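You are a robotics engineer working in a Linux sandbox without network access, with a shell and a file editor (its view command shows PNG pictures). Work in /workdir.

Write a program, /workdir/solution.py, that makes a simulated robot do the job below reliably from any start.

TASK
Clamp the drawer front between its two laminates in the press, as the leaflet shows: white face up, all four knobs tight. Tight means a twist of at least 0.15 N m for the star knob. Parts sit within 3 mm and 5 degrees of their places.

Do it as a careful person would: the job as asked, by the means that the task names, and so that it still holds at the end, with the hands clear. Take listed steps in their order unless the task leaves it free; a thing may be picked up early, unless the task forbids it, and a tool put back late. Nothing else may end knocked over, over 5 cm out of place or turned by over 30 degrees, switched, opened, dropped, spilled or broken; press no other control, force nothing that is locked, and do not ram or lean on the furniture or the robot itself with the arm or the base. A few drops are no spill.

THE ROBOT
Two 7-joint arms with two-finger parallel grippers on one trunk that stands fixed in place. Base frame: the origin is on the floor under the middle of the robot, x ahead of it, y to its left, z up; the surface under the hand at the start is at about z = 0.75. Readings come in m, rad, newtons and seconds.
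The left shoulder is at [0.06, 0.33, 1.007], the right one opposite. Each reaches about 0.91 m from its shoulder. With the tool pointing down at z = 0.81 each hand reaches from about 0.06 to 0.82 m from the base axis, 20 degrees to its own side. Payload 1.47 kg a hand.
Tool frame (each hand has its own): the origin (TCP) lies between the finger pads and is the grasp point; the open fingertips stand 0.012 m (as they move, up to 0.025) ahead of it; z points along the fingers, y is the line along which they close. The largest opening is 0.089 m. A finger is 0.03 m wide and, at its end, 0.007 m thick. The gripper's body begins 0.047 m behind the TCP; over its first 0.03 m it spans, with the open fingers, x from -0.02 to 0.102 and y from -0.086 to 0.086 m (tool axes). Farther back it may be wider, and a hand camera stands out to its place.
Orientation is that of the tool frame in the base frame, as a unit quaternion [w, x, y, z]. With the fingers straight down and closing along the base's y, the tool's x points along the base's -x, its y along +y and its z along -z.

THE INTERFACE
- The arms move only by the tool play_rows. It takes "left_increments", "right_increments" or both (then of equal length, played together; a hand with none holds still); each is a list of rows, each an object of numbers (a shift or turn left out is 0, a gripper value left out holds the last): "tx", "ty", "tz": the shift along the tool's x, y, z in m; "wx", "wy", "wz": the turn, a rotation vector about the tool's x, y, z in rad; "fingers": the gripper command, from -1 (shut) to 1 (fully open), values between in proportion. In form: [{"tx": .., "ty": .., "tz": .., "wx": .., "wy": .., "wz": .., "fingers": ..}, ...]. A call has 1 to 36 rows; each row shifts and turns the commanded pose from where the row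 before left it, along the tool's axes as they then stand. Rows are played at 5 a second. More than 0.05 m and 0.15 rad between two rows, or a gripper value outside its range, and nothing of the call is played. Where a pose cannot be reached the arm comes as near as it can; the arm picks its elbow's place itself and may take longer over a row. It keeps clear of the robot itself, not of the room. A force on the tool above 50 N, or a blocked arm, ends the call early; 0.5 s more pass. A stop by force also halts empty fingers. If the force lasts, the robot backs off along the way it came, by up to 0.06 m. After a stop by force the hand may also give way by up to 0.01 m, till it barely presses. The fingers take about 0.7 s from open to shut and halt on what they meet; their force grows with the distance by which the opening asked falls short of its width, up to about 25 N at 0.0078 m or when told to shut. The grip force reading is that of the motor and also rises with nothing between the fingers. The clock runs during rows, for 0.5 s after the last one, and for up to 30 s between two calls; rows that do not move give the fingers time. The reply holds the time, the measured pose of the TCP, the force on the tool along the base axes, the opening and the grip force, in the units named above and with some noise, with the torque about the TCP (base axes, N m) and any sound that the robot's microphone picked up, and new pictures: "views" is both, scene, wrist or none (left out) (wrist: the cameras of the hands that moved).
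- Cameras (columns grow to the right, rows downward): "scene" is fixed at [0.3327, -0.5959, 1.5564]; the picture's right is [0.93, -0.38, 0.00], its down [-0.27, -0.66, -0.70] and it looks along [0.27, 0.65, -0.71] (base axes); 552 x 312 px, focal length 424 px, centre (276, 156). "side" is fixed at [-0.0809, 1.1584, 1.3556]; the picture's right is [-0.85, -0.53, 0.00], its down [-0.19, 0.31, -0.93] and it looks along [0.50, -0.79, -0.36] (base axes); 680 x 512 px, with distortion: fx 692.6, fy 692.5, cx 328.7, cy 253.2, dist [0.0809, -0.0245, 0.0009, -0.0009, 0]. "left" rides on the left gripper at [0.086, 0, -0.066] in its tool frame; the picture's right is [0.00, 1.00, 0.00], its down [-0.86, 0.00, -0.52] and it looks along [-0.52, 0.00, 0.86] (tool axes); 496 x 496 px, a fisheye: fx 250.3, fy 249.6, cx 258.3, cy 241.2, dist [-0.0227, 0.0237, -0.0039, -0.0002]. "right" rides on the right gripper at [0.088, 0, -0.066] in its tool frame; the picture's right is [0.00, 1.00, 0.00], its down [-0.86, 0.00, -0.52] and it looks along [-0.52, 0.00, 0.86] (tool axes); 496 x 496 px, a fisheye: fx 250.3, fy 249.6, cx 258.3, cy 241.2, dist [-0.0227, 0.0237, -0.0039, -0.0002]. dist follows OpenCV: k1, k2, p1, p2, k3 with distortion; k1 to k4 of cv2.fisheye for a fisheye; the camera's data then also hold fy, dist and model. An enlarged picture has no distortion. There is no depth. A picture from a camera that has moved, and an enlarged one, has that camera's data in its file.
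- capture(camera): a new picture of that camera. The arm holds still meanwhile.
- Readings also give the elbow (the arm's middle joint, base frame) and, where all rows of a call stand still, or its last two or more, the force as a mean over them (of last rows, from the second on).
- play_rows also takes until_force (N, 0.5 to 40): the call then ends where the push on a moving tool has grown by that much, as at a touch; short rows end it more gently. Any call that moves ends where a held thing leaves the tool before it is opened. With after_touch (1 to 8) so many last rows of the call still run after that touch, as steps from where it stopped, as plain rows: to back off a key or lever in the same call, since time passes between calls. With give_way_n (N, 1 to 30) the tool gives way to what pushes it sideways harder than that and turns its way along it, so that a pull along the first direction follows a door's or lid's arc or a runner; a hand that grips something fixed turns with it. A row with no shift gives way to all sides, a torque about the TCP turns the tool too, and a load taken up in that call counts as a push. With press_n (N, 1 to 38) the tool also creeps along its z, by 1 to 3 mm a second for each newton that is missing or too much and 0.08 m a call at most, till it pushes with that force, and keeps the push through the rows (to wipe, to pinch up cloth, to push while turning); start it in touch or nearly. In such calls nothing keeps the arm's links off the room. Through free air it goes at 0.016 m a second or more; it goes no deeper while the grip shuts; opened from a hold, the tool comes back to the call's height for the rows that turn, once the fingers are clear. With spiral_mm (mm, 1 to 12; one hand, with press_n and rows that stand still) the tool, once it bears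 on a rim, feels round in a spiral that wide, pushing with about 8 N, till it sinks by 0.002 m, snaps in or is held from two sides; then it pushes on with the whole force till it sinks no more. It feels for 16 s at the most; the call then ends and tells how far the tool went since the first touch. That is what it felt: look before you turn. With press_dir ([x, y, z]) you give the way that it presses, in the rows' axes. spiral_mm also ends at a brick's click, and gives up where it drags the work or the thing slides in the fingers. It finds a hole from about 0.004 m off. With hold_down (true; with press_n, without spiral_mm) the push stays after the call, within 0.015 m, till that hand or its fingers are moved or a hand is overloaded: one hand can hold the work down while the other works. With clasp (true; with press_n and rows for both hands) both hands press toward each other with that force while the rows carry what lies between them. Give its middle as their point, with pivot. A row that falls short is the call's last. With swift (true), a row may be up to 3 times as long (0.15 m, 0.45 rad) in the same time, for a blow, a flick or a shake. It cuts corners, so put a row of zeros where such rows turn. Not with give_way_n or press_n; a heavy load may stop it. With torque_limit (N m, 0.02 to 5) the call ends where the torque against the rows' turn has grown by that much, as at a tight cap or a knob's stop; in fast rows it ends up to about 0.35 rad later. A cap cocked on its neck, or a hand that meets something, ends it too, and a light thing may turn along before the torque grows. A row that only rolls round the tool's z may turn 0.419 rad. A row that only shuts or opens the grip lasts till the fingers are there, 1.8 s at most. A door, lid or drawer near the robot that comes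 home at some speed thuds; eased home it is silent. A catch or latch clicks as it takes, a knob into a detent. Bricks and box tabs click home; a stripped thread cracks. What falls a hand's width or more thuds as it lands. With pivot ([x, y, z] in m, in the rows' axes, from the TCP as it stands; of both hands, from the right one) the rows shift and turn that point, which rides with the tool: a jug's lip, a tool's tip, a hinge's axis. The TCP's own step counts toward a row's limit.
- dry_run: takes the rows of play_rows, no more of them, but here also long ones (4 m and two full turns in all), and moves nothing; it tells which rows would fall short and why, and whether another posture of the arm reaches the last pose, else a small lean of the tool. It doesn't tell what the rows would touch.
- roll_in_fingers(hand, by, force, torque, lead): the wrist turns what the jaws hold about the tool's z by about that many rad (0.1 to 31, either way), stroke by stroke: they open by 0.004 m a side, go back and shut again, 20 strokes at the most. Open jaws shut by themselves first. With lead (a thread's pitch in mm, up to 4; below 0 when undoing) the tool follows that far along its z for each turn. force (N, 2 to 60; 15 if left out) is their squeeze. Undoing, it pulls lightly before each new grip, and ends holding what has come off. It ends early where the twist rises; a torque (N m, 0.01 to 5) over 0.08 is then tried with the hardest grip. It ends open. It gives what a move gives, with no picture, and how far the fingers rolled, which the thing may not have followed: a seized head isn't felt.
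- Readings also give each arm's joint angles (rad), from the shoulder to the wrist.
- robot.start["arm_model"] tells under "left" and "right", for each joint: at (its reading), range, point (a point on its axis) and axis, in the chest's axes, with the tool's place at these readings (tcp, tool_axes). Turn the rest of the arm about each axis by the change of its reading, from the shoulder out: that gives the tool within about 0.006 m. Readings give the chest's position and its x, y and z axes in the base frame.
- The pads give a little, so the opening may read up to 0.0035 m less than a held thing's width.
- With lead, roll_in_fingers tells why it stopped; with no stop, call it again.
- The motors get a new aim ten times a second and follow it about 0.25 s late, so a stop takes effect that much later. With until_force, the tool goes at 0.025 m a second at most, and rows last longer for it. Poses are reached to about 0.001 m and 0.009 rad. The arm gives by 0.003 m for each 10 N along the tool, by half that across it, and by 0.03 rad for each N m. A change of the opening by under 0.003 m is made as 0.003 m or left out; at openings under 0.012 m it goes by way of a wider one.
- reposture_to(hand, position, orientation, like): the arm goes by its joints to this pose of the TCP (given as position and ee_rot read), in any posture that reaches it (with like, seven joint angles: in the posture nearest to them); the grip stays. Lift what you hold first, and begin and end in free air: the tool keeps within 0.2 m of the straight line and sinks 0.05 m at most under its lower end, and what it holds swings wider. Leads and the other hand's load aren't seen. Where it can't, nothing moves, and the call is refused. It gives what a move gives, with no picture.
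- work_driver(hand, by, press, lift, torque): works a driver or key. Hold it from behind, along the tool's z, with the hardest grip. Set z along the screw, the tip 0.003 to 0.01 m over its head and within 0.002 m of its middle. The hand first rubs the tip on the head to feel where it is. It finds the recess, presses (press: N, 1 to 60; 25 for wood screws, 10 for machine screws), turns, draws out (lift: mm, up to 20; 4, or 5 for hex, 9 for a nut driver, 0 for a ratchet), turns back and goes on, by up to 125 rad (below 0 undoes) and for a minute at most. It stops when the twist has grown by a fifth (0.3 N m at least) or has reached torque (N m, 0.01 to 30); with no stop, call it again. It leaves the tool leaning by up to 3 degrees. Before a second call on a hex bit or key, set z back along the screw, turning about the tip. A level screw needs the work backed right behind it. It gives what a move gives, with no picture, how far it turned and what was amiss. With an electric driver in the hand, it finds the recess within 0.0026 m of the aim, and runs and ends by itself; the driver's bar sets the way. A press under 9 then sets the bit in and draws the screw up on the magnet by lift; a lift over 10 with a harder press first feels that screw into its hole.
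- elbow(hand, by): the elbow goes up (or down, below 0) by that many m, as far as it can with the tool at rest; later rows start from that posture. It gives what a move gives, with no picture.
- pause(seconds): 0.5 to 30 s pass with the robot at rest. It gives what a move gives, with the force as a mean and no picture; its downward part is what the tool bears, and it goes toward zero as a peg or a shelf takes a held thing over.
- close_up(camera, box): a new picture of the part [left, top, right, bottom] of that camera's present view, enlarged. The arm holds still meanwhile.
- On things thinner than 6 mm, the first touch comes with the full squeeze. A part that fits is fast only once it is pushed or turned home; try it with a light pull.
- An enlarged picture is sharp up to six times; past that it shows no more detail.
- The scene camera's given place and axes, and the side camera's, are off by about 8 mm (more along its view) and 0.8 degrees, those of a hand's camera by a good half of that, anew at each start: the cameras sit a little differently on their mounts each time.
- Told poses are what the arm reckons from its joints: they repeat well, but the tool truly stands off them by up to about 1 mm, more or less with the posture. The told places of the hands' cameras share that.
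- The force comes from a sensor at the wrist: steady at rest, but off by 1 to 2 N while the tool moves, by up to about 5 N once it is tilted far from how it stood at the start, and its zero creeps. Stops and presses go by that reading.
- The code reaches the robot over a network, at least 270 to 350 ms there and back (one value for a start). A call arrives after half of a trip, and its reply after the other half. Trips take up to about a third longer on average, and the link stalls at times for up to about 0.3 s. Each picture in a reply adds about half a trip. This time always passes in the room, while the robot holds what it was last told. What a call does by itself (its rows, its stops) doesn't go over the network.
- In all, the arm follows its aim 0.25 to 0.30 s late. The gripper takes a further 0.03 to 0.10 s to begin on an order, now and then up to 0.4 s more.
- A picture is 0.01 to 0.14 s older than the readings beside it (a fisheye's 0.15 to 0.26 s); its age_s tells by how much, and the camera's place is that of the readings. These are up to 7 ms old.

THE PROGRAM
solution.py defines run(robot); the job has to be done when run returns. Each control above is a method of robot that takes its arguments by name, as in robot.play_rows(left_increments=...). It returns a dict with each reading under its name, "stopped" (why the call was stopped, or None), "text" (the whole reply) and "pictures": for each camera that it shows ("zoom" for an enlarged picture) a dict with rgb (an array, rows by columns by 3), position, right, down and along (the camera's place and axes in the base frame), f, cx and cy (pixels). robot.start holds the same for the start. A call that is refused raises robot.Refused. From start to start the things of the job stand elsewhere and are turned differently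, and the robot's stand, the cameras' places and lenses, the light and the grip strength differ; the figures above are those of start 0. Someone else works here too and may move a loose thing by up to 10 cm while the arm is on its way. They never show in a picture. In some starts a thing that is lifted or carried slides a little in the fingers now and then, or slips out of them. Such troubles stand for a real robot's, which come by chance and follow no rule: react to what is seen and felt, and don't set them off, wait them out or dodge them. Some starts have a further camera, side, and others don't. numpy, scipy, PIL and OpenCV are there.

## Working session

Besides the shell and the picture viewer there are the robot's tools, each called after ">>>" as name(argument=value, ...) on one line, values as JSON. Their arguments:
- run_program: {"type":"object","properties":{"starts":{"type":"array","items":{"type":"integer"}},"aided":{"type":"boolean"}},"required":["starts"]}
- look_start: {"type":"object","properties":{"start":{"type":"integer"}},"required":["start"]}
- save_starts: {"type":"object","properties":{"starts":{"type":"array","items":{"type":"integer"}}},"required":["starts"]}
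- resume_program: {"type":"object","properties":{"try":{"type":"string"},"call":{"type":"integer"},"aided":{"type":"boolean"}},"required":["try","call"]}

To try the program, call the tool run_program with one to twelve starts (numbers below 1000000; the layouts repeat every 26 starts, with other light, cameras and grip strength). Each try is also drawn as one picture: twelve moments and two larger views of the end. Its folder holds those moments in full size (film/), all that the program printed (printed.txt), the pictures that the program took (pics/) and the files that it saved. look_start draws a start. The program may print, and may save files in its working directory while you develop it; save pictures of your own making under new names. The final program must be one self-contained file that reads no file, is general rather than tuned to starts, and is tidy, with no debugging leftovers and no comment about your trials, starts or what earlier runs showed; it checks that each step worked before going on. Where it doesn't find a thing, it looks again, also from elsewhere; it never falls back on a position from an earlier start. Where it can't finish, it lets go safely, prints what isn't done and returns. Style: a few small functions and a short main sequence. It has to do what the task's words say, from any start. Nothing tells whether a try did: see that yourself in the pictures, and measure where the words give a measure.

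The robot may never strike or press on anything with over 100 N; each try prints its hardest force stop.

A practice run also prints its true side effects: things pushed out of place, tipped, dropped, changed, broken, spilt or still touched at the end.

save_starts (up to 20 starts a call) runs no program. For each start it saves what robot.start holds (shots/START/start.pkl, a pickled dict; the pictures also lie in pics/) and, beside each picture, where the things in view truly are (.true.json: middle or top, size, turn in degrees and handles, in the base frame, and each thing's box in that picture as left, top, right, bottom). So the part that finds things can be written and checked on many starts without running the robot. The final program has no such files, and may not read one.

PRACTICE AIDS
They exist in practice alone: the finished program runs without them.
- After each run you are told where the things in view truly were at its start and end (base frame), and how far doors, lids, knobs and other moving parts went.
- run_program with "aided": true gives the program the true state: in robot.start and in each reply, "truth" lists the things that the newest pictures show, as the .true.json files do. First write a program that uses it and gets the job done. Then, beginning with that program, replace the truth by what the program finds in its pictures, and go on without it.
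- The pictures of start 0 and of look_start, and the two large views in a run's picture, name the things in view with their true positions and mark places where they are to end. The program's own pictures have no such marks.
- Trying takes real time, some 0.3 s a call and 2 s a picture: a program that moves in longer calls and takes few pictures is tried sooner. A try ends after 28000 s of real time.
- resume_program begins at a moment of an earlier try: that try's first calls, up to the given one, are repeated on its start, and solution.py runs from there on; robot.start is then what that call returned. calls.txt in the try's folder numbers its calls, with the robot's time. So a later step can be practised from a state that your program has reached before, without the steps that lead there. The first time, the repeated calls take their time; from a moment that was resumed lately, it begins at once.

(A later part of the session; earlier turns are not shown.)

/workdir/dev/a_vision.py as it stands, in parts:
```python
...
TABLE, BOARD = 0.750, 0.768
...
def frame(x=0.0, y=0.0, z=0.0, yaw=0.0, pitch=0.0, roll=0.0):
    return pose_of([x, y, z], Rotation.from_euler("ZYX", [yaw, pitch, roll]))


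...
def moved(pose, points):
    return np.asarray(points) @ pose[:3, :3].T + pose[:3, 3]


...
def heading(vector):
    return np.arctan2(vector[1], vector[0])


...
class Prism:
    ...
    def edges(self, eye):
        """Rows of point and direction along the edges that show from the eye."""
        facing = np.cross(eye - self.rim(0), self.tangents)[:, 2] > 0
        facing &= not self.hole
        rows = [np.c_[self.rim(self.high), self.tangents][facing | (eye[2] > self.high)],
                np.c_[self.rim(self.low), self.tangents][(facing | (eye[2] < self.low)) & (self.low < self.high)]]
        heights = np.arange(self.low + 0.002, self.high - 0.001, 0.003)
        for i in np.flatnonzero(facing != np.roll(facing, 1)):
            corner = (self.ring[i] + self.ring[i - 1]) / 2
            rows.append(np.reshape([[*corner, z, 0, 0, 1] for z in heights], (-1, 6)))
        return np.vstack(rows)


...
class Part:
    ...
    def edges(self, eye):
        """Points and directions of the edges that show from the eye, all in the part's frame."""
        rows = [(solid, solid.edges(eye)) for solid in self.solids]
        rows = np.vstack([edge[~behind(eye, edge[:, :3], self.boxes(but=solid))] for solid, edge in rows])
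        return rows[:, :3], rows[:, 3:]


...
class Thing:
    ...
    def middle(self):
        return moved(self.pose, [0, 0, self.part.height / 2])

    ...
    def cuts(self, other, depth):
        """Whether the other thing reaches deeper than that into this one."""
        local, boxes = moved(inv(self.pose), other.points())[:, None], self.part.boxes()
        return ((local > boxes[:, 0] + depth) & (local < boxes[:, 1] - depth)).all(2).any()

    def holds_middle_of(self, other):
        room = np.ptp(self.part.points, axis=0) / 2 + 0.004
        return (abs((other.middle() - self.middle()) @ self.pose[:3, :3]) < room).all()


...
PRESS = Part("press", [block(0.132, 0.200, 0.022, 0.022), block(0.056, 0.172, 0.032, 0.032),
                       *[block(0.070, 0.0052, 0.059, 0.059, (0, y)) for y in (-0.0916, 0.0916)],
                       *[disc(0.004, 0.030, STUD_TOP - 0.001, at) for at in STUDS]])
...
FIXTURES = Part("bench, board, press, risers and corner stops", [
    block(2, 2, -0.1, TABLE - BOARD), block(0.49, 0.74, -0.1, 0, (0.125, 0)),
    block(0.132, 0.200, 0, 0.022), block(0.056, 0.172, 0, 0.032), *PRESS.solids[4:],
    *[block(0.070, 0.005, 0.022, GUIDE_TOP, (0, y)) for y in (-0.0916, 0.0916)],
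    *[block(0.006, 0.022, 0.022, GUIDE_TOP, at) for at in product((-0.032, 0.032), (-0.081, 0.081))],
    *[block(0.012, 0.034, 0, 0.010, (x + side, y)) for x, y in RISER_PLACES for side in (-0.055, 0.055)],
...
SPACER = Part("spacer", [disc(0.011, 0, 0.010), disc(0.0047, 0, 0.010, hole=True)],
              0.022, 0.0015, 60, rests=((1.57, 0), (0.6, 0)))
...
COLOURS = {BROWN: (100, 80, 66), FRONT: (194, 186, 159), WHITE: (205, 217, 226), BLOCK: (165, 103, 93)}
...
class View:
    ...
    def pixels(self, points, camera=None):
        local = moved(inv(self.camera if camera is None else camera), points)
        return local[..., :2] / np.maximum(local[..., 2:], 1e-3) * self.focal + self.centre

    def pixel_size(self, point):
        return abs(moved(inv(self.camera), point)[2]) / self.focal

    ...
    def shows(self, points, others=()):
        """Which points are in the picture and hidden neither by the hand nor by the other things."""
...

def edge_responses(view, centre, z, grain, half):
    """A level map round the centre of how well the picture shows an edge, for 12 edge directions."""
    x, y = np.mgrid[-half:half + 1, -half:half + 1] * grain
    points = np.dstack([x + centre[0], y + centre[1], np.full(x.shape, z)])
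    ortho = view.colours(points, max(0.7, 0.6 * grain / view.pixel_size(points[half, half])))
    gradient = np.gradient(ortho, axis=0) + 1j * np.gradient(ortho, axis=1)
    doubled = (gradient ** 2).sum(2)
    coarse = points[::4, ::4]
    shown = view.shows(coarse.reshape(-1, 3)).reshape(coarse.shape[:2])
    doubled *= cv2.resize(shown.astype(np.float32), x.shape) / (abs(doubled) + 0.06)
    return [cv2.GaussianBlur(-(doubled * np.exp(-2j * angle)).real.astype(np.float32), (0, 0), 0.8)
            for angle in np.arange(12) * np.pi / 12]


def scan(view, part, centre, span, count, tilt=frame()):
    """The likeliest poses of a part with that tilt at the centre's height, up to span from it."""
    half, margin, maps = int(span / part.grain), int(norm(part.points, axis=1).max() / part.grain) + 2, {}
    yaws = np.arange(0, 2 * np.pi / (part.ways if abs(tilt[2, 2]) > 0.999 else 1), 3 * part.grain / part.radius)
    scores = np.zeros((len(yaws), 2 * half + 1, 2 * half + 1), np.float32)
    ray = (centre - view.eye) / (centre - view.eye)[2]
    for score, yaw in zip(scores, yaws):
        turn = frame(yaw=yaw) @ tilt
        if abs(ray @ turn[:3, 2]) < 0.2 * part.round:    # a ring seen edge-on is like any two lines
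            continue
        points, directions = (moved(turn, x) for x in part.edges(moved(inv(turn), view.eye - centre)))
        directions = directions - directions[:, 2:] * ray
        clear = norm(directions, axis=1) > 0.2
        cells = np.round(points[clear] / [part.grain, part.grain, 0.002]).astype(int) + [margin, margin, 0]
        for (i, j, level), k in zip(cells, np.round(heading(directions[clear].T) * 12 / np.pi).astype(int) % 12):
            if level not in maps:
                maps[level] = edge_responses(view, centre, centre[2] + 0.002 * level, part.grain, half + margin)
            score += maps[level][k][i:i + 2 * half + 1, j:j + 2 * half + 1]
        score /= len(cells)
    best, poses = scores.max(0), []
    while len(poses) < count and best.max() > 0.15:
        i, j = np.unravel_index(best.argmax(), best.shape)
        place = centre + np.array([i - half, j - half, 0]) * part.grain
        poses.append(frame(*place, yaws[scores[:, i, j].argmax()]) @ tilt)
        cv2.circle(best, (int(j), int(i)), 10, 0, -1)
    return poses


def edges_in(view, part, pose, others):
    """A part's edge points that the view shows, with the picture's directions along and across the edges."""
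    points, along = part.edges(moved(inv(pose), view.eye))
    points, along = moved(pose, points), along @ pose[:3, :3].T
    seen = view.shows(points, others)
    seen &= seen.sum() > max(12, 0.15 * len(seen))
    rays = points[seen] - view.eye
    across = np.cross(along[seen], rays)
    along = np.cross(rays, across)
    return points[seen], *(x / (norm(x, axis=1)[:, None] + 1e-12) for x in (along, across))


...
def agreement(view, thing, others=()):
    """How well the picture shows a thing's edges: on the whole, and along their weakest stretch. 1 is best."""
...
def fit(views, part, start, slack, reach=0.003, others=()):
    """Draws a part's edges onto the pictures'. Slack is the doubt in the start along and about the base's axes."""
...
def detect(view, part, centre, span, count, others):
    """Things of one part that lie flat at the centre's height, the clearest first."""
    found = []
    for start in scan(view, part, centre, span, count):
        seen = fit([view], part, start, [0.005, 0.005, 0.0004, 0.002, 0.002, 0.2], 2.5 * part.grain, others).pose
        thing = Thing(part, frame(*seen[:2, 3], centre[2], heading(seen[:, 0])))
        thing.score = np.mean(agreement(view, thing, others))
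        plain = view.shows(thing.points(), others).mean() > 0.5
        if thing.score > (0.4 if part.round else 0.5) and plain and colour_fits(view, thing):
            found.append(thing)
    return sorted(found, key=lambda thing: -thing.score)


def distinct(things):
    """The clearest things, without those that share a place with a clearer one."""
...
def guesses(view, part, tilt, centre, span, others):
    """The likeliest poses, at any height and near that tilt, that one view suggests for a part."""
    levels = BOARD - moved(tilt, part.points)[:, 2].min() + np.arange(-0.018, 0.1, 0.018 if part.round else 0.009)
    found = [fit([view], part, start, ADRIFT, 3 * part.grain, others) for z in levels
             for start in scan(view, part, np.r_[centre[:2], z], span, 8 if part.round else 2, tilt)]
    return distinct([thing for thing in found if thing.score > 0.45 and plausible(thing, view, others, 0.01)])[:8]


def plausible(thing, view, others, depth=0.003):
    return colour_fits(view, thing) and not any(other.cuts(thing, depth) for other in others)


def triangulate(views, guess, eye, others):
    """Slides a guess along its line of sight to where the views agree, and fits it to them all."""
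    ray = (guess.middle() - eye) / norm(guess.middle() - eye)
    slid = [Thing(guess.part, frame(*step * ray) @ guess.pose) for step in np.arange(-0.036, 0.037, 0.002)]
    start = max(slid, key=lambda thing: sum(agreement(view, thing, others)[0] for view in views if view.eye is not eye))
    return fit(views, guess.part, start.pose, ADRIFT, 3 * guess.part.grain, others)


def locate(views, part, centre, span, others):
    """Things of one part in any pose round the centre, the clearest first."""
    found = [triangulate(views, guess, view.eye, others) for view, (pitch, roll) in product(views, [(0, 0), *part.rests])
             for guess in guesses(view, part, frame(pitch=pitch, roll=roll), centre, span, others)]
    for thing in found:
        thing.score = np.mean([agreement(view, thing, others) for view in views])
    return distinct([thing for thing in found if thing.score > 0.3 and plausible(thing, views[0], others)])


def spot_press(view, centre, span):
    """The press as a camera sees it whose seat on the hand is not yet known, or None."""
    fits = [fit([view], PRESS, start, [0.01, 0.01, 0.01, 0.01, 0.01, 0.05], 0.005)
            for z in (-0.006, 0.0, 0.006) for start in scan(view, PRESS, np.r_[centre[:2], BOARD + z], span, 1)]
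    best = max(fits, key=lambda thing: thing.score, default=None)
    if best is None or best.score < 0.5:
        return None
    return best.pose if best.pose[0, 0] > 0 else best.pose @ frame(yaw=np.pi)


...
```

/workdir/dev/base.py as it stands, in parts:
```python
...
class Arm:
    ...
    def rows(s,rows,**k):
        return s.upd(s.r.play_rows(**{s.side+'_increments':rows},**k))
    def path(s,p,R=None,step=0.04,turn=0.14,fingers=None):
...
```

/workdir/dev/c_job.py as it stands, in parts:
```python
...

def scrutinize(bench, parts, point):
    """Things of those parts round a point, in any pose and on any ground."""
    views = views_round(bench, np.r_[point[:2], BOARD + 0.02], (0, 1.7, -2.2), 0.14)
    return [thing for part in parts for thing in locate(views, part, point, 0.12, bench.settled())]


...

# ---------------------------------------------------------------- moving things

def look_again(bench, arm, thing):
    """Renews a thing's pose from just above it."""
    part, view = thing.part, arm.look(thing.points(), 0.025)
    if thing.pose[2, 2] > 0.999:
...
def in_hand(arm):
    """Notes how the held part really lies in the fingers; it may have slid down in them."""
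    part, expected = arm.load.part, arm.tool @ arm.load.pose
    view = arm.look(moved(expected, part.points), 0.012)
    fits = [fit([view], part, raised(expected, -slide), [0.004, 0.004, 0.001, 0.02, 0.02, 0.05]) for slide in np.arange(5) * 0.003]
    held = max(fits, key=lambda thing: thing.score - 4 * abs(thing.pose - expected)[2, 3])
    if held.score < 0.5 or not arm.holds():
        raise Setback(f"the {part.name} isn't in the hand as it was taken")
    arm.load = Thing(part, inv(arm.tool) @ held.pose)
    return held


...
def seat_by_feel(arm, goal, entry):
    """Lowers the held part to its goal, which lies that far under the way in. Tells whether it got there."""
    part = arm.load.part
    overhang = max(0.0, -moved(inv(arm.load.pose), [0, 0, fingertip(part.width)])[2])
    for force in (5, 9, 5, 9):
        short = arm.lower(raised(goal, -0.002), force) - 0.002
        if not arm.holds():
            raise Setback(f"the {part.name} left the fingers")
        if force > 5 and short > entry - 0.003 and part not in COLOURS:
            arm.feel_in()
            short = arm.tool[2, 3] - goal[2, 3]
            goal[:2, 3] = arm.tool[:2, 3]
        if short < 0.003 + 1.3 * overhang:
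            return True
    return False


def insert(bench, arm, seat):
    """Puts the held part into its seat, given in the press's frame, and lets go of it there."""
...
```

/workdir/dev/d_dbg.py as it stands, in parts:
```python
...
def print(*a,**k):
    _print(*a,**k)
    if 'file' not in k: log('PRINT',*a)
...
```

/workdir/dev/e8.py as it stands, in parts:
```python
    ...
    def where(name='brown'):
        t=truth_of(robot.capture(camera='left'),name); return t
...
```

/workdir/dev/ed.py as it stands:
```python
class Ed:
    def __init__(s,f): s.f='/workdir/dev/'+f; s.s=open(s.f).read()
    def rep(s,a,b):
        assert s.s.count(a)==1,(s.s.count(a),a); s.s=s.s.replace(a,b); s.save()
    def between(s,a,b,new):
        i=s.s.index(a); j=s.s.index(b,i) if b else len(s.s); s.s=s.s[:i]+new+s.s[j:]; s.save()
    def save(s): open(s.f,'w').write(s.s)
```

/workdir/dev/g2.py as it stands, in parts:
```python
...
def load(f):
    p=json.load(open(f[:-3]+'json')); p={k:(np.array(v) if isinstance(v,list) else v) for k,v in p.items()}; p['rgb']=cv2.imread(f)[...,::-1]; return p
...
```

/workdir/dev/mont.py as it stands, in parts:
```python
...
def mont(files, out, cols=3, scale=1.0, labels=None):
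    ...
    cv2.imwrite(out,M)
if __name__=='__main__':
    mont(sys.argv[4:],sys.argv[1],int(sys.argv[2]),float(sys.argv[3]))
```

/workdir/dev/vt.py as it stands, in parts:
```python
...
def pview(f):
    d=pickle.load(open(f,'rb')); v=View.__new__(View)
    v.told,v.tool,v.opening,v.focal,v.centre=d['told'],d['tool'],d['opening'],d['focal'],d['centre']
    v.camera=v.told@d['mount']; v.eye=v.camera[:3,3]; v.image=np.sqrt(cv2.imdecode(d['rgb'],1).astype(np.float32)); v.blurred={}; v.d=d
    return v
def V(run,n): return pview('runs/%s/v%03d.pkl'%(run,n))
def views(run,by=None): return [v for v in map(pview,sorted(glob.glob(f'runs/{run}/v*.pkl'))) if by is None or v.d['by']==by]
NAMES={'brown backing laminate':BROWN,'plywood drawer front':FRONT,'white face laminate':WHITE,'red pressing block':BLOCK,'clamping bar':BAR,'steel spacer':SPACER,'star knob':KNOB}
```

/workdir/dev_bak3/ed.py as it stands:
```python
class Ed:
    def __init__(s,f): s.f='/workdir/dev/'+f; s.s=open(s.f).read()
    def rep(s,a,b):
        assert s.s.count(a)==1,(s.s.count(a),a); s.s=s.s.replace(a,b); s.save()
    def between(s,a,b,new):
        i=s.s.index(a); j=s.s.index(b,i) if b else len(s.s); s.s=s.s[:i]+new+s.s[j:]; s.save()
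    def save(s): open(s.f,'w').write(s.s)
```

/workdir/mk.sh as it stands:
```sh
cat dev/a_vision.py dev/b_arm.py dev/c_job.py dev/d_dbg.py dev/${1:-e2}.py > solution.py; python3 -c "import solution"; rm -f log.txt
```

```bash
cd /workdir && python3 - <<'E'
import sys; sys.path.insert(0,'dev')
from ed import Ed
e=Ed('c_job.py')
e.rep("""for slide in np.arange(5) * 0.003]
    held = max(fits, key=lambda thing: thing.score - 4 * abs(thing.pose - expected)[2, 3])
""","""for slide in SLIDES]
    held = max(fits, key=lambda thing: thing.score - norm((thing.pose - expected)[:3, 3] * [30, 30, 10]))
""")
e.rep("""# ---------------------------------------------------------------- moving things
""","""# ---------------------------------------------------------------- moving things

SLIDES = (0.0, 0.006, 0.009, 0.012)     # one view can't tell a shorter slide from a shift sideways

""")
e.rep("""    for force in (5, 9, 5, 9):""","""    for force in (5, 9, 9):""")
e.rep("if force > 5 and short > entry - 0.003 and part not in COLOURS:","if short > 0.55 * entry and part not in COLOURS:")
e=Ed('a_vision.py')
e.rep("""        room = np.ptp(self.part.points, axis=0) / 2 + 0.004
""","""        room = np.ptp(self.part.points, axis=0) / 2 + [0.005, 0.005, 0.015 if other.part is self.part else 0.004]
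""")
E
for s in 84 86 95 99; do echo "== $s"; awk '/^PLAN/{exit} {print}' runs/027_start$s/log.txt | grep "search\|verified\|KNOWN spacer" | grep -v '\[\]$' | sed 's/search hunt/S/; s/TRUE//g; s/ p0.0 r0.0//g; s/yaw [-0-9.]* //g; s/ fit verified/V/; s/spacer//' | grep -v "^ *S.*\['0.[4-9][0-9]([0-9. -]*y[-0-9.]*)" | cut -c1-230 | head -24; done
```

```text
== 84
   S t224 v32  [ 0.669 -0.242  0.767] ['0.89(0.6798 -0.2302 0.7669 y0.5 p2.2 r0.7) d[0, 0, -1] tilt 0', '0.83(0.7884 -0.2251 0.7669 y104.2 p0.8 r1.5) d[1, 0, -1] tilt 0', '0.44(0.5392 -0.2709 0.7488 y0.2 p3.9 r-1.6) d[0, -1, -1] t
   S t348 v50  [ 0.724 -0.256  0.768] ['0.91(0.6797 -0.2306 0.7672 y-3.2 p-0.3 r-1.4) d[0, 0, -1] tilt 0', '0.80(0.7895 -0.2248 0.7669 y-174.9 p11.1 r-1.6) d[1, 0, -1] tilt 0', '0.43(0.6800 -0.2306 0.7771 y1.0 p1.1 r-9.9) d[0, 0, 
  V v51  0.35 [-0.5 -0.4  0.9 -9.6  9.9  0.7] (0.6795 -0.2309 0.7780 y-0.8 p10.9 r-19.7)  d[0, 1, 10] tilt 0
   S t414 v56  [ 0.604 -0.256  0.768] ['0.70(0.6794 -0.2304 0.7678 y66.6 p2.0 r2.7) d[0, 0, 0] tilt 0', '0.56(0.5398 -0.2695 0.7497 y-0.6 p2.0 r8.4) d[0, 0, 0] tilt 0', '0.31(0.5595 -0.1337 0.8127 y90.3 p83.6 r-179.8) d[20, 131, 5
  V v57  0.09 [ 0.8  2.  -2.  -3.  -0.4 -0. ] (0.5616 -0.1316 0.8122 y90.3 p83.9 r177.2)  d[22, 133, 57] tilt 0
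   S t477 v62  [ 0.724 -0.106  0.768] ['0.80(0.7883 -0.2253 0.7675 y0.5 p-0.4 r-0.5) d[0, 0, -1] tilt 0', '0.79(0.6795 -0.2305 0.7685 y0.3 p2.0 r-0.9) d[0, 0, 1] tilt 0', '0.34(0.7837 -0.2251 0.7788 y-0.4 p7.0 r-0.9) d[-4, 0, 11] 
  V v63  0.35 [  3.9  -0.3  -0.9 -13.4 -10.9  -0.3] (0.7875 -0.2254 0.7775 y0.8 p-3.8 r-14.3)  d[-1, 1, 9] tilt 0
  V v66  0.21 [ 0.4 -1.9  0.5  1.3  1.  -0. ] (0.8051 -0.0870 0.8149 y-95.8 p86.9 r2.3)  d[16, 133, 42] tilt 0
  V v69  0.23 [ 0.6 -2.   1.2 -1.1 -9.1  0. ] (0.7925 -0.0878 0.7915 y-97.0 p76.6 r-0.8)  d[4, 132, 20] tilt 0
   S t578 v74  [ 0.604 -0.106  0.768] ['0.74(0.6801 -0.2302 0.7679 y0.4 p-0.5 r-1.1) d[0, 0, 0] tilt 0']
   S t627 v77  [ 0.484 -0.256  0.768] ['0.59(0.5391 -0.2695 0.7508 y-41.5 p6.1 r-0.5) d[0, 0, 1] tilt 0']
   S t732 v83  [0.724 0.054 0.768] ['0.50(0.6035 0.0191 0.8155 y87.0 p86.9 r-3.0) d[-76, 254, 43] tilt 0']
  V v84  0.23 [ 2.5  3.5  0.3  0.2 -1.7  0. ] (0.6000 0.0195 0.8130 y88.2 p85.2 r-1.6)  d[-80, 255, 40] tilt 0
   S t795 v89  [0.604 0.054 0.768] ['0.32(0.6071 0.0037 0.7971 y85.4 p89.2 r-3.8) d[-73, 239, 24] tilt 0']
  V v90  0.28 [ 4.   1.2  0.5 -1.9  9.5  0. ] (0.6060 0.0043 0.7931 y-89.8 p81.3 r179.2)  d[-74, 239, 19] tilt 0
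   S t910 v98  [0.724 0.234 0.768] ['0.39(0.7835 0.2867 0.8151 y-20.7 p77.7 r-6.0) d[0, 510, 43] tilt 0']
  V v99  0.29 [ 1.1  0.2  0.5 -1.2 -0.5  0.1] (0.7842 0.2867 0.8141 y-20.0 p77.2 r-6.5)  d[1, 511, 42] tilt 0
   S t1176 v116  [0.485 0.394 0.768] ['0.36(0.4637 0.3232 0.7819 y-1.1 p82.8 r-0.9) d[-211, 553, 10] tilt 0']
  V v117  0.34 [ 2.7  0.7  0.1 -0.5 19.5  0. ] (0.4641 0.3238 0.7793 y-179.5 p77.7 r-179.8)  d[-211, 554, 5] tilt 0
KNOWN  (0.6797 -0.2303 0.7680 y0.5) 0.91
KNOWN  (0.7881 -0.2251 0.7680 y-0.0) 0.80
KNOWN  (0.5393 -0.2697 0.7500 y0.1) 0.72
== 86
   S t222 v32  [ 0.715 -0.186  0.773] ['0.84(0.7160 -0.1566 0.7674 y165.9 p8.7 r3.7) d[0, 0, -1] tilt 0', '0.79(0.7149 -0.2174 0.7678 y130.8 p0.9 r3.1) d[0, 0, 0] tilt 0', '0.48(0.7144 -0.2165 0.7776 y-0.3 p-4.1 r-9.7) d[-1, 1, 10
  V v33  0.39 [  0.3  -1.   -0.4 -11.3   8.4  -0.7] (0.7147 -0.2175 0.7774 y-3.3 p3.9 r-21.1)  d[0, 1, 9] tilt 0
  V v36  0.70 [-0.5 -0.5 -0.3  1.6 -0.  -0.1] (0.6544 -0.2684 0.7607 y-135.1 p89.4 r-34.1)  d[-1, 1, 1] tilt 90
   S t382 v56  [ 0.726 -0.254  0.768] ['0.83(0.7140 -0.2173 0.7676 y45.9 p5.7 r0.5) d[-1, 0, 0] tilt 0', '0.69(0.7143 -0.1559 0.7679 y84.8 p2.9 r-0.1) d[-1, 0, 0] tilt 0', '0.36(0.6543 -0.2685 0.7604 y-177.6 p89.6 r-79.0) d[0, 1, 
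   S t430 v59  [ 0.726 -0.104  0.768] ['0.90(0.7152 -0.1557 0.7672 y-163.6 p-0.3 r-0.9) d[0, 0, -1] tilt 0', '0.79(0.7150 -0.2166 0.7668 y-1.0 p2.3 r2.0) d[0, 0, -1] tilt 0', '0.38(0.8223 -0.0860 0.8441 y-96.3 p85.0 r1.8) d[107, 6
  V v60  0.32 [-1.9  1.1  2.   8.  -3.9  0.1] (0.8231 -0.0879 0.8462 y-98.5 p81.1 r7.6)  d[107, 63, 74] tilt 0
  V v63  0.37 [ 2.3 -0.9 -1.9 -5.7 -0.3  0.3] (0.7134 -0.1565 0.7780 y101.6 p19.6 r14.8)  d[-1, 1, 10] tilt 0
  V v66  0.19 [ 0.3 -0.6  0.6  1.5  1.9 -0. ] (0.8128 -0.0865 0.8286 y-95.6 p87.3 r3.6)  d[97, 65, 56] tilt 0
   S t528 v71  [ 0.606 -0.254  0.768] ['0.79(0.7150 -0.2159 0.7675 y-106.5 p0.4 r-0.6) d[0, 1, -1] tilt 0', '0.45(0.7144 -0.1553 0.7678 y-0.1 p0.9 r-1.5) d[-1, 1, 0] tilt 0', '0.34(0.6545 -0.2681 0.7602 y-90.4 p89.2 r8.8) d[0, 1, 
   S t578 v74  [ 0.606 -0.104  0.768] ['0.80(0.7153 -0.2167 0.7673 y0.9 p-0.2 r-0.3) d[0, 0, -1] tilt 0', '0.67(0.7143 -0.1567 0.7686 y101.8 p7.3 r2.4) d[-1, 0, 1] tilt 0']
   S t627 v77  [ 0.486 -0.254  0.768] ['0.37(0.5718 -0.2704 0.7601 y73.0 p87.9 r162.8) d[0, 1, 0] tilt 90', '0.33(0.4723 -0.2218 0.8017 y-145.9 p89.5 r38.6) d[-105, 55, 42] tilt 90']
  V v78  0.61 [-0.6 -0.2  0.4  2.2 -1.5 -0. ] (0.5716 -0.2708 0.7607 y40.1 p89.3 r132.0)  d[-1, 0, 1] tilt 90
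KNOWN  (0.7141 -0.2162 0.7680 y-0.6) 0.95
KNOWN  (0.7153 -0.1555 0.7680 y0.2) 0.89
KNOWN  (0.6544 -0.2684 0.7607 y-135.1 p89.4 r-34.1) 0.70
KNOWN  (0.5712 -0.2808 0.7606 y40.1 p89.3 r-48.0) 0.61
== 95
   S t209 v32  [ 0.701 -0.276  0.773] ['0.78(0.6226 -0.3426 0.7685 y-0.1 p1.1 r-3.4) d[0, 0, 0] tilt 0', '0.77(0.7121 -0.2539 0.7684 y-163.8 p0.6 r-0.0) d[0, 0, 0] tilt 0', '0.67(0.7668 -0.2313 0.7697 y37.8 p7.2 r-1.2) d[-1, -1, 2
   S t330 v50  [ 0.724 -0.205  0.768] ['0.80(0.7112 -0.2534 0.7681 y-59.5 p8.7 r-2.2) d[0, 0, 0] tilt 0', '0.67(0.7678 -0.2303 0.7680 y178.1 p-1.5 r2.3) d[0, 0, 0] tilt 0', '0.52(0.6232 -0.3430 0.7682 y0.2 p-3.0 r-3.8) d[0, -1, 0]
  V v51  0.35 [ 1.9  0.4 -0.1  5.7 -3.7 -0.8] (0.7112 -0.2548 0.7781 y37.3 p20.1 r-8.4)  d[0, 1, 10] tilt 0
  V v54  0.37 [  0.2  -0.2  -2.  -16.9   0.8  -0. ] (0.7684 -0.2308 0.7788 y-1.3 p-5.8 r-18.8)  d[0, 1, 11] tilt 0
  V v57  0.18 [-1.4 -0.7 -0.7 -6.1  3.3 -0. ] (0.8075 -0.1866 0.8194 y-106.6 p86.4 r-9.8)  d[39, 38, 47] tilt 0
   S t428 v62  [ 0.724 -0.355  0.768] ['0.80(0.6221 -0.3449 0.7698 y-0.6 p5.1 r-14.4) d[-1, -2, 2] tilt 0', '0.69(0.7120 -0.2546 0.7679 y-0.1 p0.8 r-4.2) d[0, 0, 0] tilt 0', '0.65(0.7663 -0.2329 0.7703 y-1.3 p8.0 r-8.6) d[-1, -2, 
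  V v63  0.12 [ 1.   0.1 -2.  -0.3 -3.7 -0. ] (0.7113 -0.2626 0.7757 y0.6 p-3.0 r-3.7)  d[-1, -8, 8] tilt 0
   S t494 v68  [ 0.604 -0.205  0.768] ['0.79(0.6231 -0.3425 0.7678 y-107.2 p0.5 r-0.0) d[0, -1, 0] tilt 0', '0.63(0.7117 -0.2550 0.7684 y112.4 p4.2 r3.7) d[0, -1, 0] tilt 0']
   S t545 v71  [ 0.604 -0.355  0.768] ['0.80(0.6233 -0.3419 0.7681 y-148.1 p3.8 r3.4) d[0, 0, 0] tilt 0', '0.47(0.7122 -0.2534 0.7680 y-171.9 p11.1 r-8.5) d[-1, 0, 0] tilt 0', '0.36(0.7056 -0.2633 0.7783 y0.4 p0.2 r-4.2) d[-6, -9,
  V v72  0.10 [ 1.6  2.7 -1.6 10.3 -5.5 -0.1] (0.7071 -0.2607 0.7765 y0.2 p-5.2 r6.1)  d[-5, -7, 8] tilt 0
  V v75  0.31 [ 0.2  3.1 -1.9  5.9  3.2  0.2] (0.6225 -0.3421 0.7798 y-0.1 p6.6 r-3.4)  d[0, 0, 12] tilt 0
   S t626 v80  [ 0.484 -0.205  0.768] ['0.36(0.5183 -0.1598 0.7915 y10.4 p86.8 r-170.5) d[53, 118, 31] tilt 90']
  V v81  0.29 [ 4.4  2.6 -1.1  0.9 -7.3 -0. ] (0.5197 -0.1624 0.7872 y172.7 p85.8 r-7.3)  d[55, 116, 28] tilt 90
   S t692 v86  [ 0.484 -0.355  0.768] ['0.65(0.6226 -0.3422 0.7682 y-0.4 p2.5 r-1.9) d[0, 0, 0] tilt 0', '0.33(0.5240 -0.3166 0.8884 y55.9 p35.1 r-18.0) d[64, -35, 132] tilt 90', '0.31(0.3861 -0.3111 0.8354 y-179.1 p81.8 r-177.7) 
  V v87  0.01 [  0.2  -1.8  -1.1 -11.7  -2.8  -0.3] (0.5256 -0.3178 0.8879 y57.0 p32.4 r-29.1)  d[65, -37, 132] tilt 90
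  V v90  0.19 [ 0.9 -0.1 -0.1  1.1  1.8 -0. ] (0.3858 -0.3112 0.8346 y-179.6 p80.0 r-177.0)  d[-69, -33, 74] tilt 90
   S t1036 v110  [0.485 0.135 0.768] ['0.42(0.6064 0.1004 0.8031 y-89.4 p83.6 r-179.4) d[-162, 335, 30] tilt 0']
  V v111  0.10 [ 0. -0. -0.  0. -0.  0.] (0.6064 0.1004 0.8031 y-89.4 p83.6 r-179.4)  d[-162, 335, 30] tilt 0
KNOWN  (0.6234 -0.3423 0.7680 y-0.3) 0.95
KNOWN  (0.7115 -0.2542 0.7680 y-0.2) 0.89
KNOWN  (0.7677 -0.2302 0.7680 y-0.0) 0.87
== 99
KNOWN  (0.5983 -0.1456 0.7680 y-0.5) 0.90
KNOWN  (0.6721 -0.2038 0.7680 y-0.5) 0.90
KNOWN  (0.6685 -0.2150 0.7500 y-0.2) 0.80
KNOWN  (0.4575 -0.1969 0.7500 y0.1) 0.56
```

```bash
cd /workdir && cat > dev/oe.py <<'E'
import sys; sys.path.insert(0,'dev')
from vt import *
def edge_views(run):
    out=[]
    for f in sorted(glob.glob(f'runs/{run}/v*.pkl')):
        v=pview(f); v.n=int(f[-7:-4]); v.run=run
        if v.d['by'] not in('glance','scrutinize') or not v.d['truth']: continue
        tr=v.d['truth']; tr=tr.get('things',tr) if isinstance(tr,dict) else tr
        v.tr=[t for t in tr if 'spacer' in t['name']]
        for t in v.tr:
            if 60<t['tilt']<120 and v.shows(np.array([t['centre']])+[[.012,0,0],[-.012,0,0],[0,.012,0],[0,-.012,0]]).all(): out.append((v,t))
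    return out
if __name__=='__main__':
    ims=[];L=[]
    for run in sys.argv[1:]:
        E=edge_views(run); print(run,len(E))
        for v,t in E[:12]:
            u=v.pixels(np.array(t['centre'])); r=0.028/v.pixel_size(t['centre'])
            M=np.array([[110/r,0,110-110/r*u[0]],[0,110/r,110-110/r*u[1]]])
            ims.append(cv2.warpAffine((v.image**2).clip(0,255).astype(np.uint8)[...,::-1],M,(220,220),flags=cv2.INTER_CUBIC)); L.append('%s v%d %s'%(run[9:],v.n,v.d['by'][:2]))
    mont(ims,'v/m.png',8,0.75,L)
E
python3 dev/oe.py 027_start84 027_start95 027_start86 027_start99
```

```text
027_start84 23
027_start95 30
027_start86 40
027_start99 16
```

View /workdir/v/m.png

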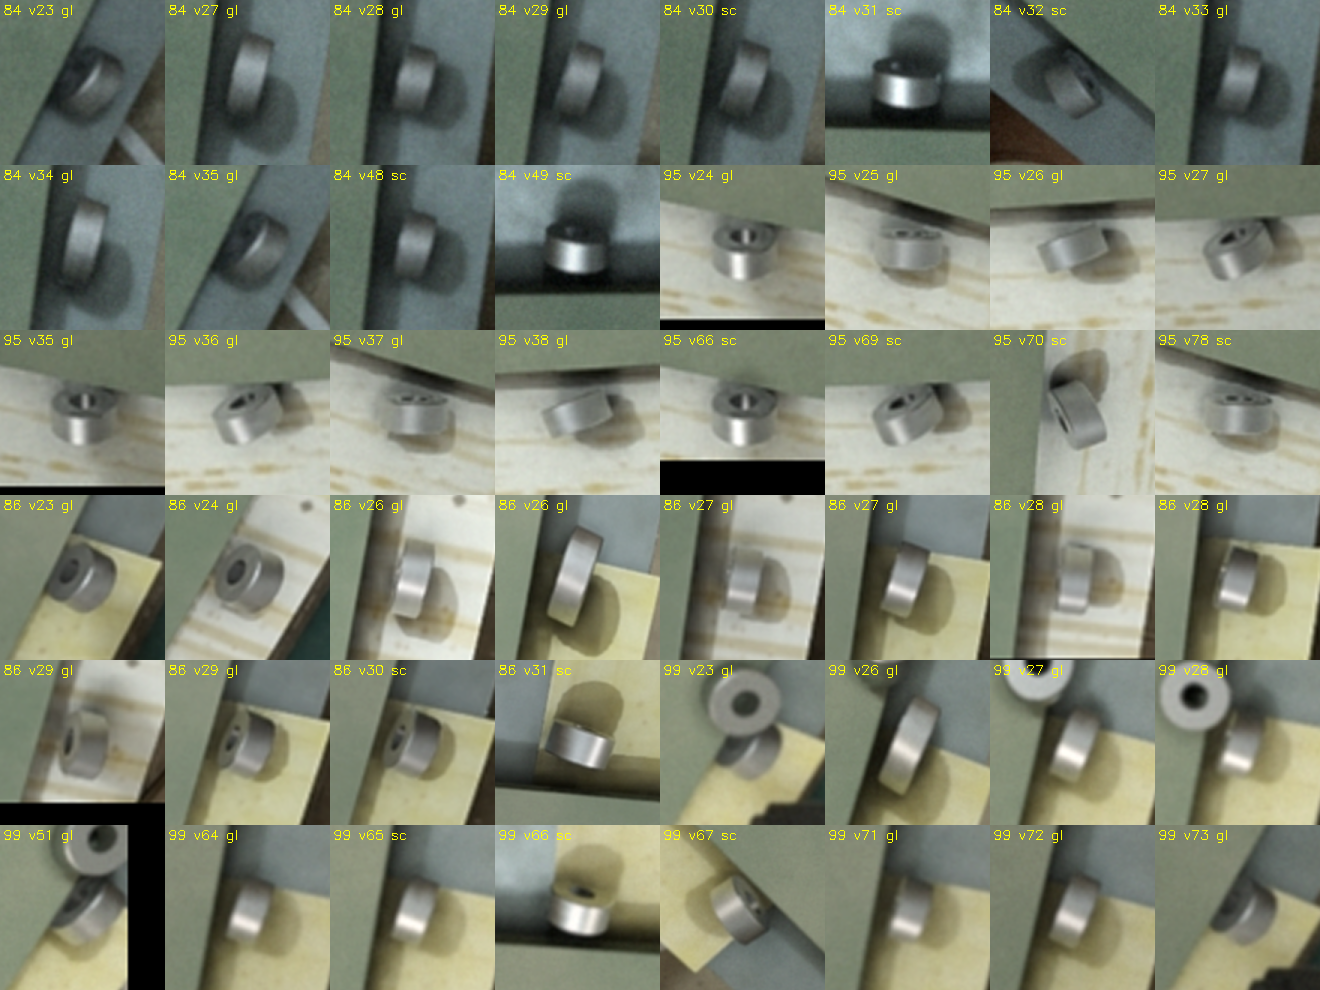

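```bash
cd /workdir && cat > dev/j1.py <<'E'
import sys; sys.path.insert(0,'dev')
from vt import *
def triples(run):
    vs=[]
    for f in sorted(glob.glob(f'runs/{run}/v*.pkl')):
        d=pickle.load(open(f,'rb'))
        if d['by']=='scrutinize': vs.append(f)
    for i in range(0,len(vs)-2,3):
        T=[pview(f) for f in vs[i:i+3]]; tr={}
        for v in T:
            x=v.d['truth']; x=x.get('things',x) if isinstance(x,dict) else x
            for t in x or []:
                if 'spacer' in t['name']: tr[tuple(np.round(t['centre'],2))]=t
        p=T[0].d['points']
        E=[t for t in tr.values() if 60<t['tilt']<120 and abs(np.array(t['centre'])-p)[:2].max()<0.115]
        if E: yield int(vs[i][-7:-4]),T,p,E,list(tr.values())
def volume(view,part,centre,span,tilt,yaws,weighted):
    half, margin, maps = int(span / part.grain), int(norm(part.points, axis=1).max() / part.grain) + 2, {}
    scores = np.zeros((len(yaws), 2 * half + 1, 2 * half + 1), np.float32)
    ray = (centre - view.eye) / (centre - view.eye)[2]
    for score, yaw in zip(scores, yaws):
        turn = frame(yaw=yaw) @ tilt
        points, directions = (moved(turn, x) for x in part.edges(moved(inv(turn), view.eye - centre)))
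        w=np.where(abs(directions@turn[:3,2])>0.9,2.8,1.0) if weighted else np.ones(len(points))
        directions = directions - directions[:, 2:] * ray
        w=w*np.minimum(1,norm(directions,axis=1)) if weighted else w*(norm(directions, axis=1) > 0.2)
        cells = np.round(points / [part.grain, part.grain, 0.002]).astype(int) + [margin, margin, 0]
        for (i, j, level), k,x in zip(cells, np.round(heading(directions.T) * 12 / np.pi).astype(int) % 12,(w/w.sum()).tolist()):
            if level not in maps:
                maps[level] = edge_responses(view, centre, centre[2] + 0.002 * level, part.grain, half + margin)
            score += x*maps[level][k][i:i + 2 * half + 1, j:j + 2 * half + 1]
    return scores
if __name__=='__main__':
  for run in sys.argv[1:]:
    for n,T,p,E,A in triples(run):
      tilt=frame(pitch=1.57); yaws=np.arange(0,2*np.pi,0.164); part=SPACER; half=200
      fx=[Thing(FIXTURES,T[0].d['press'])]
      out=''
      for weighted in (0,1):
        c=np.r_[p[:2],TABLE+0.011]; t0=time.time()
        S=np.mean([volume(v,part,c,0.12,tilt,yaws,weighted) for v in T],0); best=S.max(0); half=len(best)//2; R=[]
        while len(R)<40:
            i,j=np.unravel_index(best.argmax(),best.shape); th=Thing(part,frame(*c+np.array([i-half,j-half,0])*part.grain,yaws[S[:,i,j].argmax()])@tilt,best[i,j])
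            cv2.circle(best,(int(j),int(i)),10,0,-1)
            if not fx[0].cuts(th,0.003): R.append(th)
        for e in E:
            k=[k for k,t in enumerate(R) if norm(t.middle()-e['centre'])<0.004]
            out+=' | w%d rank %s %.2f top %.2f'%(weighted,k[:1],R[k[0]].score if k else 0,max(t.score for t in R if all(norm(t.middle()-a['centre'])>0.015 for a in A)))
      print(run,n,(np.array(E[0]['centre'])-p)[:2].round(2),[int(v.shows(np.array([E[0]['centre']]))[0]) for v in T],out,'%.0fs'%(time.time()-t0),flush=True)
E
export OMP_NUM_THREADS=1; (python3 dev/j1.py 027_start84 027_start99 > v/a.txt &  python3 dev/j1.py 027_start95 027_start86 > v/b.txt; wait); cat v/a.txt v/b.txt
```

```text
027_start84 30 [ 0.07 -0.03] [1, 1, 1]  | w0 rank [36] 0.33 top 0.40 | w1 rank [0] 0.39 top 0.37 2s
027_start84 48 [ 0.02 -0.02] [1, 1, 1]  | w0 rank [2] 0.39 top 0.40 | w1 rank [0] 0.44 top 0.33 2s
027_start99 65 [-0.01 -0.01] [1, 1, 1]  | w0 rank [0] 0.46 top 0.37 | w1 rank [0] 0.48 top 0.32 2s
027_start99 86 [-0.07 -0.02] [1, 1, 1]  | w0 rank [0] 0.39 top 0.38 | w1 rank [0] 0.43 top 0.32 2s
027_start95 78 [-0.02 -0.07] [1, 1, 1]  | w0 rank [] 0.00 top 0.51 | w1 rank [39] 0.29 top 0.44 2s
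027_start95 84 [-0.02  0.08] [1, 1, 1]  | w0 rank [23] 0.35 top 0.47 | w1 rank [2] 0.39 top 0.42 2s
027_start95 209 [-0.02 -0.07] [1, 1, 1]  | w0 rank [] 0.00 top 0.51 | w1 rank [29] 0.32 top 0.41 2s
027_start95 227 [-0.02  0.08] [1, 1, 1]  | w0 rank [21] 0.38 top 0.47 | w1 rank [1] 0.40 top 0.41 2s
027_start86 30 [-0.06 -0.09] [1, 1, 1]  | w0 rank [0] 0.38 top 0.27 | w1 rank [0] 0.47 top 0.27 2s
027_start86 54 [-0.07 -0.02] [1, 1, 1]  | w0 rank [0] 0.44 top 0.38 | w1 rank [0] 0.49 top 0.31 2s
027_start86 69 [-0.03 -0.02] [1, 1, 1]  | w0 rank [4] 0.38 top 0.38 | w0 rank [0] 0.46 top 0.38 | w1 rank [2] 0.45 top 0.38 | w1 rank [0] 0.53 top 0.38 2s
027_start86 75 [ 0.09 -0.02] [1, 1, 1]  | w0 rank [20] 0.45 top 0.53 | w1 rank [0] 0.51 top 0.43 2s
```

```bash
cd /workdir && cat dev/l2.py dev/s1.py; ls runs | cut -c1-3 | uniq -c | tr '\n' ' '
```

```text
from l1 import *
C=[c for c in cases() if 10<c['tilt']<170 or (c['tilt']>170 and c['part'] is KNOB) or (c['rel'][2]>0.02 and c['part'] is not KNOB and c['rel'][2]<0.085)]
def lab(t,c,tr):
    tilt=np.degrees(np.arccos(t.pose[2,2].clip(-1,1)))
    for x in tr:
        if norm(t.middle()-x['centre'])<0.004:
            ok=min(abs(a-x['tilt']) for a in ((tilt,) if c['part'] is KNOB else (tilt,180-tilt)))<12
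            return ('TGT' if norm(np.array(x['centre'])-c['c'])<0.003 else 'oth')+('' if ok else '?')
    return 'FP'
if __name__=='__main__':
    k=int(sys.argv[1])
    for c in [c for c in C if len(sys.argv)<3 or c['part'].name==sys.argv[2]][k::2]:
        W=vs(c); others=[Thing(FIXTURES,c['press'])]+c['stack']; t0=time.time()
        T=locate(W,c['part'],c['c']+[0.015,0.015,0],0.10,others)
        tr=[t for w in W for t in things(w.d['truth']) if KEY[c['part']] in t['name']]
        print(c['run'][9:],c['n'],c['part'].name,c['rel'],c['tilt'],'%.0fs'%(time.time()-t0),['%s %.2f'%(lab(t,c,tr),t.score) for t in T if lab(t,c,tr)!='oth'][:5],flush=True)
from vt import *
# show views: run n n n ...
ims=[]
for a in sys.argv[1:]:
    r,n=a.split(':'); v=pview('runs/%s/v%03d.pkl'%(r,int(n))); ims.append(draw(v,[],0.9,a+' '+v.d['by']))
mont(ims,'v/m1.png',min(4,len(ims)),1)
      6 014       1 015       1 016      12 017       6 018       1 019      12 020       2 021      12 022       1 023       1 024      12 025       1 026       8 027 
```

```bash
cd /workdir && cp dev/a_vision.py v/a_old.py && python3 - <<'E'
import sys; sys.path.insert(0,'dev')
from ed import Ed
e=Ed('a_vision.py')
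e.rep("""        heights = np.arange(self.low + 0.002, self.high - 0.001, 0.003)
""","""        heights = np.arange(self.low + 0.0016, self.high - 0.0005, np.clip((self.high - self.low) / 9, 0.001, 0.003))
""")
e.rep("""        return rows[:, :3], rows[:, 3:]
""","""        foreshortened = norm(np.cross(rows[:, 3:], eye / norm(eye)), axis=1)
        evenly = np.diff(np.cumsum(foreshortened).round(), prepend=0) > 0
        return rows[evenly, :3], rows[evenly, 3:]
""")
e.rep("def edge_responses(view, centre, z, grain, half):","def edge_responses(view, centre, z, grain, half, others):")
e.rep("shown = view.shows(coarse.reshape(-1, 3))","shown = view.shows(coarse.reshape(-1, 3), others)")
e.between("def scan(view, part","def edges_in",'''def matches(view, part, centre, half, turns, others):
    """For each turn of a part, a level map round the centre of how well the picture shows its edges."""
    margin, maps = int(norm(part.points, axis=1).max() / part.grain) + 2, {}
    scores = np.zeros((len(turns), 2 * half + 1, 2 * half + 1), np.float32)
    ray = (centre - view.eye) / (centre - view.eye)[2]
    for score, turn in zip(scores, turns):
        points, directions = (moved(turn, x) for x in part.edges(moved(inv(turn), view.eye - centre)))
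        bearings = np.round(heading((directions - directions[:, 2:] * ray).T) * 12 / np.pi).astype(int) % 12
        cells = np.round(points / [part.grain, part.grain, 0.002]).astype(int) + [margin, margin, 0]
        for (i, j, level), bearing in zip(cells, bearings):
            if level not in maps:
                maps[level] = edge_responses(view, centre, centre[2] + 0.002 * level, part.grain, half + margin, others)
            score += maps[level][bearing][i:i + 2 * half + 1, j:j + 2 * half + 1]
        score /= len(cells)
    return scores


def scan(views, part, centre, span, count, tilt=frame(), others=()):
    """The likeliest poses of a part with that tilt at the centre's height, up to span from it."""
    yaws = np.arange(0, 2 * np.pi / (part.ways if abs(tilt[2, 2]) > 0.999 else 1), 3 * part.grain / part.radius)
    turns, half = [frame(yaw=yaw) @ tilt for yaw in yaws], int(span / part.grain)
    scores = sum(matches(view, part, centre, half, turns, others) for view in views) / len(views)
    best, poses = scores.max(0), []
    while len(poses) < count and best.max() > 0.15:
        i, j = np.unravel_index(best.argmax(), best.shape)
        poses.append(frame(*centre + np.array([i - half, j - half, 0]) * part.grain) @ turns[scores[:, i, j].argmax()])
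        cv2.circle(best, (int(j), int(i)), 10, 0, -1)
    return poses


''')
e.rep("for start in scan(view, part, centre, span, count):","for start in scan([view], part, centre, span, count):")
e.rep("for start in scan(view, part, np.r_","for start in scan([view], part, np.r_")
e.rep("scan(view, PRESS","scan([view], PRESS")
e.between("def locate(views","def spot_press",'''def grounded(views, part, tilt, centre, span, others):
    """The poses with that tilt on the table or the board that all the views together suggest."""
    lowest = moved(tilt, part.points)[:, 2].min()
    starts = [start for z in (TABLE, BOARD) for start in scan(views, part, np.r_[centre[:2], z - lowest], span, 30, tilt, others)]
    starts = [start for start in starts if plausible(Thing(part, start), views[0], others)]
    return [fit(views, part, start, [0.003, 0.003, 0.0005, 0.05, 0.05, 0.2], 3 * part.grain, others) for start in starts]


def locate(views, part, centre, span, others):
    """Things of one part in any pose round the centre, the clearest first."""
    found = []
    for pitch, roll in [(0, 0), *part.rests]:
        search = part, frame(pitch=pitch, roll=roll), centre, span, others
        found += [triangulate(views, guess, view.eye, others) for view in views for guess in guesses(view, *search)]
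        found += grounded(views, *search) if part.round else []
    for thing in found:
        thing.score = np.mean([agreement(view, thing, others) for view in views])
    return distinct([thing for thing in found if thing.score > 0.25 and plausible(thing, views[0], others)])


''')
E
cat > dev/j2.py <<'E'
from j1 import *
for run in sys.argv[2:]:
    for n,T,p,E,A in triples(run):
        fx=[Thing(FIXTURES,T[0].d['press'])]; t0=time.time()
        if sys.argv[1]=='g':
            R=grounded(T,SPACER,frame(pitch=1.57),p,0.12,fx); out=''
            for t in R: t.a=np.mean([agreement(v,t,fx) for v in T],0)
            for w in (1,0.75,0.5):
                for t in R: t.score=w*t.a[0]+(1-w)*t.a[1]
                Q=distinct(R)
                for e in E:
                    k=[k for k,t in enumerate(Q) if norm(t.middle()-e['centre'])<0.004]
                    out+=' | w%.2f rank %s %.2f top %.2f'%(w,k[:1],Q[k[0]].score if k else 0,max([t.score for t in Q if all(norm(t.middle()-a['centre'])>0.015 for a in A)]+[0]))
        else:
            Q=locate(T,SPACER,p,0.12,fx)
            out=' '.join(('E' if any(norm(t.middle()-e['centre'])<0.004 for e in E) else 'f' if any(norm(t.middle()-e['centre'])<0.004 for e in A) else 'X')+'%.2f'%t.score for t in Q[:8])
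        print(run,n,out,'%.0fs'%(time.time()-t0),flush=True)
E
export OMP_NUM_THREADS=1; (python3 dev/j2.py g 027_start84 027_start99 > v/a.txt &  python3 dev/j2.py g 027_start95 027_start86 > v/b.txt; wait); cat v/a.txt v/b.txt
```

```text
027_start84 30  | w1.00 rank [0] 0.55 top 0.46 | w0.75 rank [0] 0.46 top 0.30 | w0.50 rank [0] 0.37 top 0.14 8s
027_start84 48  | w1.00 rank [0] 0.56 top 0.49 | w0.75 rank [0] 0.49 top 0.32 | w0.50 rank [0] 0.42 top 0.16 8s
027_start99 65  | w1.00 rank [0] 0.56 top 0.41 | w0.75 rank [0] 0.45 top 0.15 | w0.50 rank [0] 0.34 top 0.00 8s
027_start99 86  | w1.00 rank [0] 0.56 top 0.39 | w0.75 rank [0] 0.48 top 0.16 | w0.50 rank [0] 0.39 top 0.00 7s
027_start95 78  | w1.00 rank [] 0.00 top 0.50 | w0.75 rank [] 0.00 top 0.30 | w0.50 rank [] 0.00 top 0.10 8s
027_start95 84  | w1.00 rank [3] 0.49 top 0.55 | w0.75 rank [0] 0.42 top 0.34 | w0.50 rank [0] 0.35 top 0.18 8s
027_start95 209  | w1.00 rank [] 0.00 top 0.50 | w0.75 rank [] 0.00 top 0.30 | w0.50 rank [] 0.00 top 0.11 8s
027_start95 227  | w1.00 rank [3] 0.49 top 0.55 | w0.75 rank [0] 0.41 top 0.34 | w0.50 rank [0] 0.33 top 0.16 8s
027_start86 30  | w1.00 rank [0] 0.65 top 0.47 | w0.75 rank [0] 0.58 top 0.30 | w0.50 rank [0] 0.51 top 0.14 7s
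027_start86 54  | w1.00 rank [0] 0.62 top 0.50 | w0.75 rank [0] 0.54 top 0.33 | w0.50 rank [0] 0.45 top 0.16 7s
027_start86 69  | w1.00 rank [1] 0.58 top 0.45 | w1.00 rank [0] 0.66 top 0.45 | w0.75 rank [1] 0.47 top 0.27 | w0.75 rank [0] 0.60 top 0.27 | w0.50 rank [1] 0.35 top 0.13 | w0.50 rank [0] 0.53 top 0.13 7s
027_start86 75  | w1.00 rank [0] 0.64 top 0.52 | w0.75 rank [0] 0.57 top 0.32 | w0.50 rank [0] 0.49 top 0.14 8s
```

```bash
cd /workdir && sed -i 's/z - lowest\], span, 30, tilt/z - lowest], span, 50, tilt/' dev/a_vision.py && export OMP_NUM_THREADS=1; (python3 dev/j2.py l 027_start84 027_start86 > v/a.txt &  python3 dev/j2.py l 027_start95 027_start99  > v/b.txt; wait); cat v/a.txt v/b.txt
```

```text
027_start84 30 f0.90 f0.82 f0.43 E0.37 X0.28 X0.25 66s
027_start84 48 f0.90 f0.77 E0.42 66s
027_start86 30 f0.81 f0.81 E0.51 72s
027_start86 54 f0.82 f0.71 E0.45 X0.30 X0.27 76s
027_start86 69 f0.76 E0.53 f0.44 E0.37 78s
027_start86 75 E0.49 72s
027_start95 78 E0.37 62s
027_start95 84 f0.64 E0.35 66s
027_start95 209 E0.25 68s
027_start95 227 E0.33 71s
027_start99 65 f0.82 E0.34 75s
027_start99 86 f0.83 E0.39 69s
```

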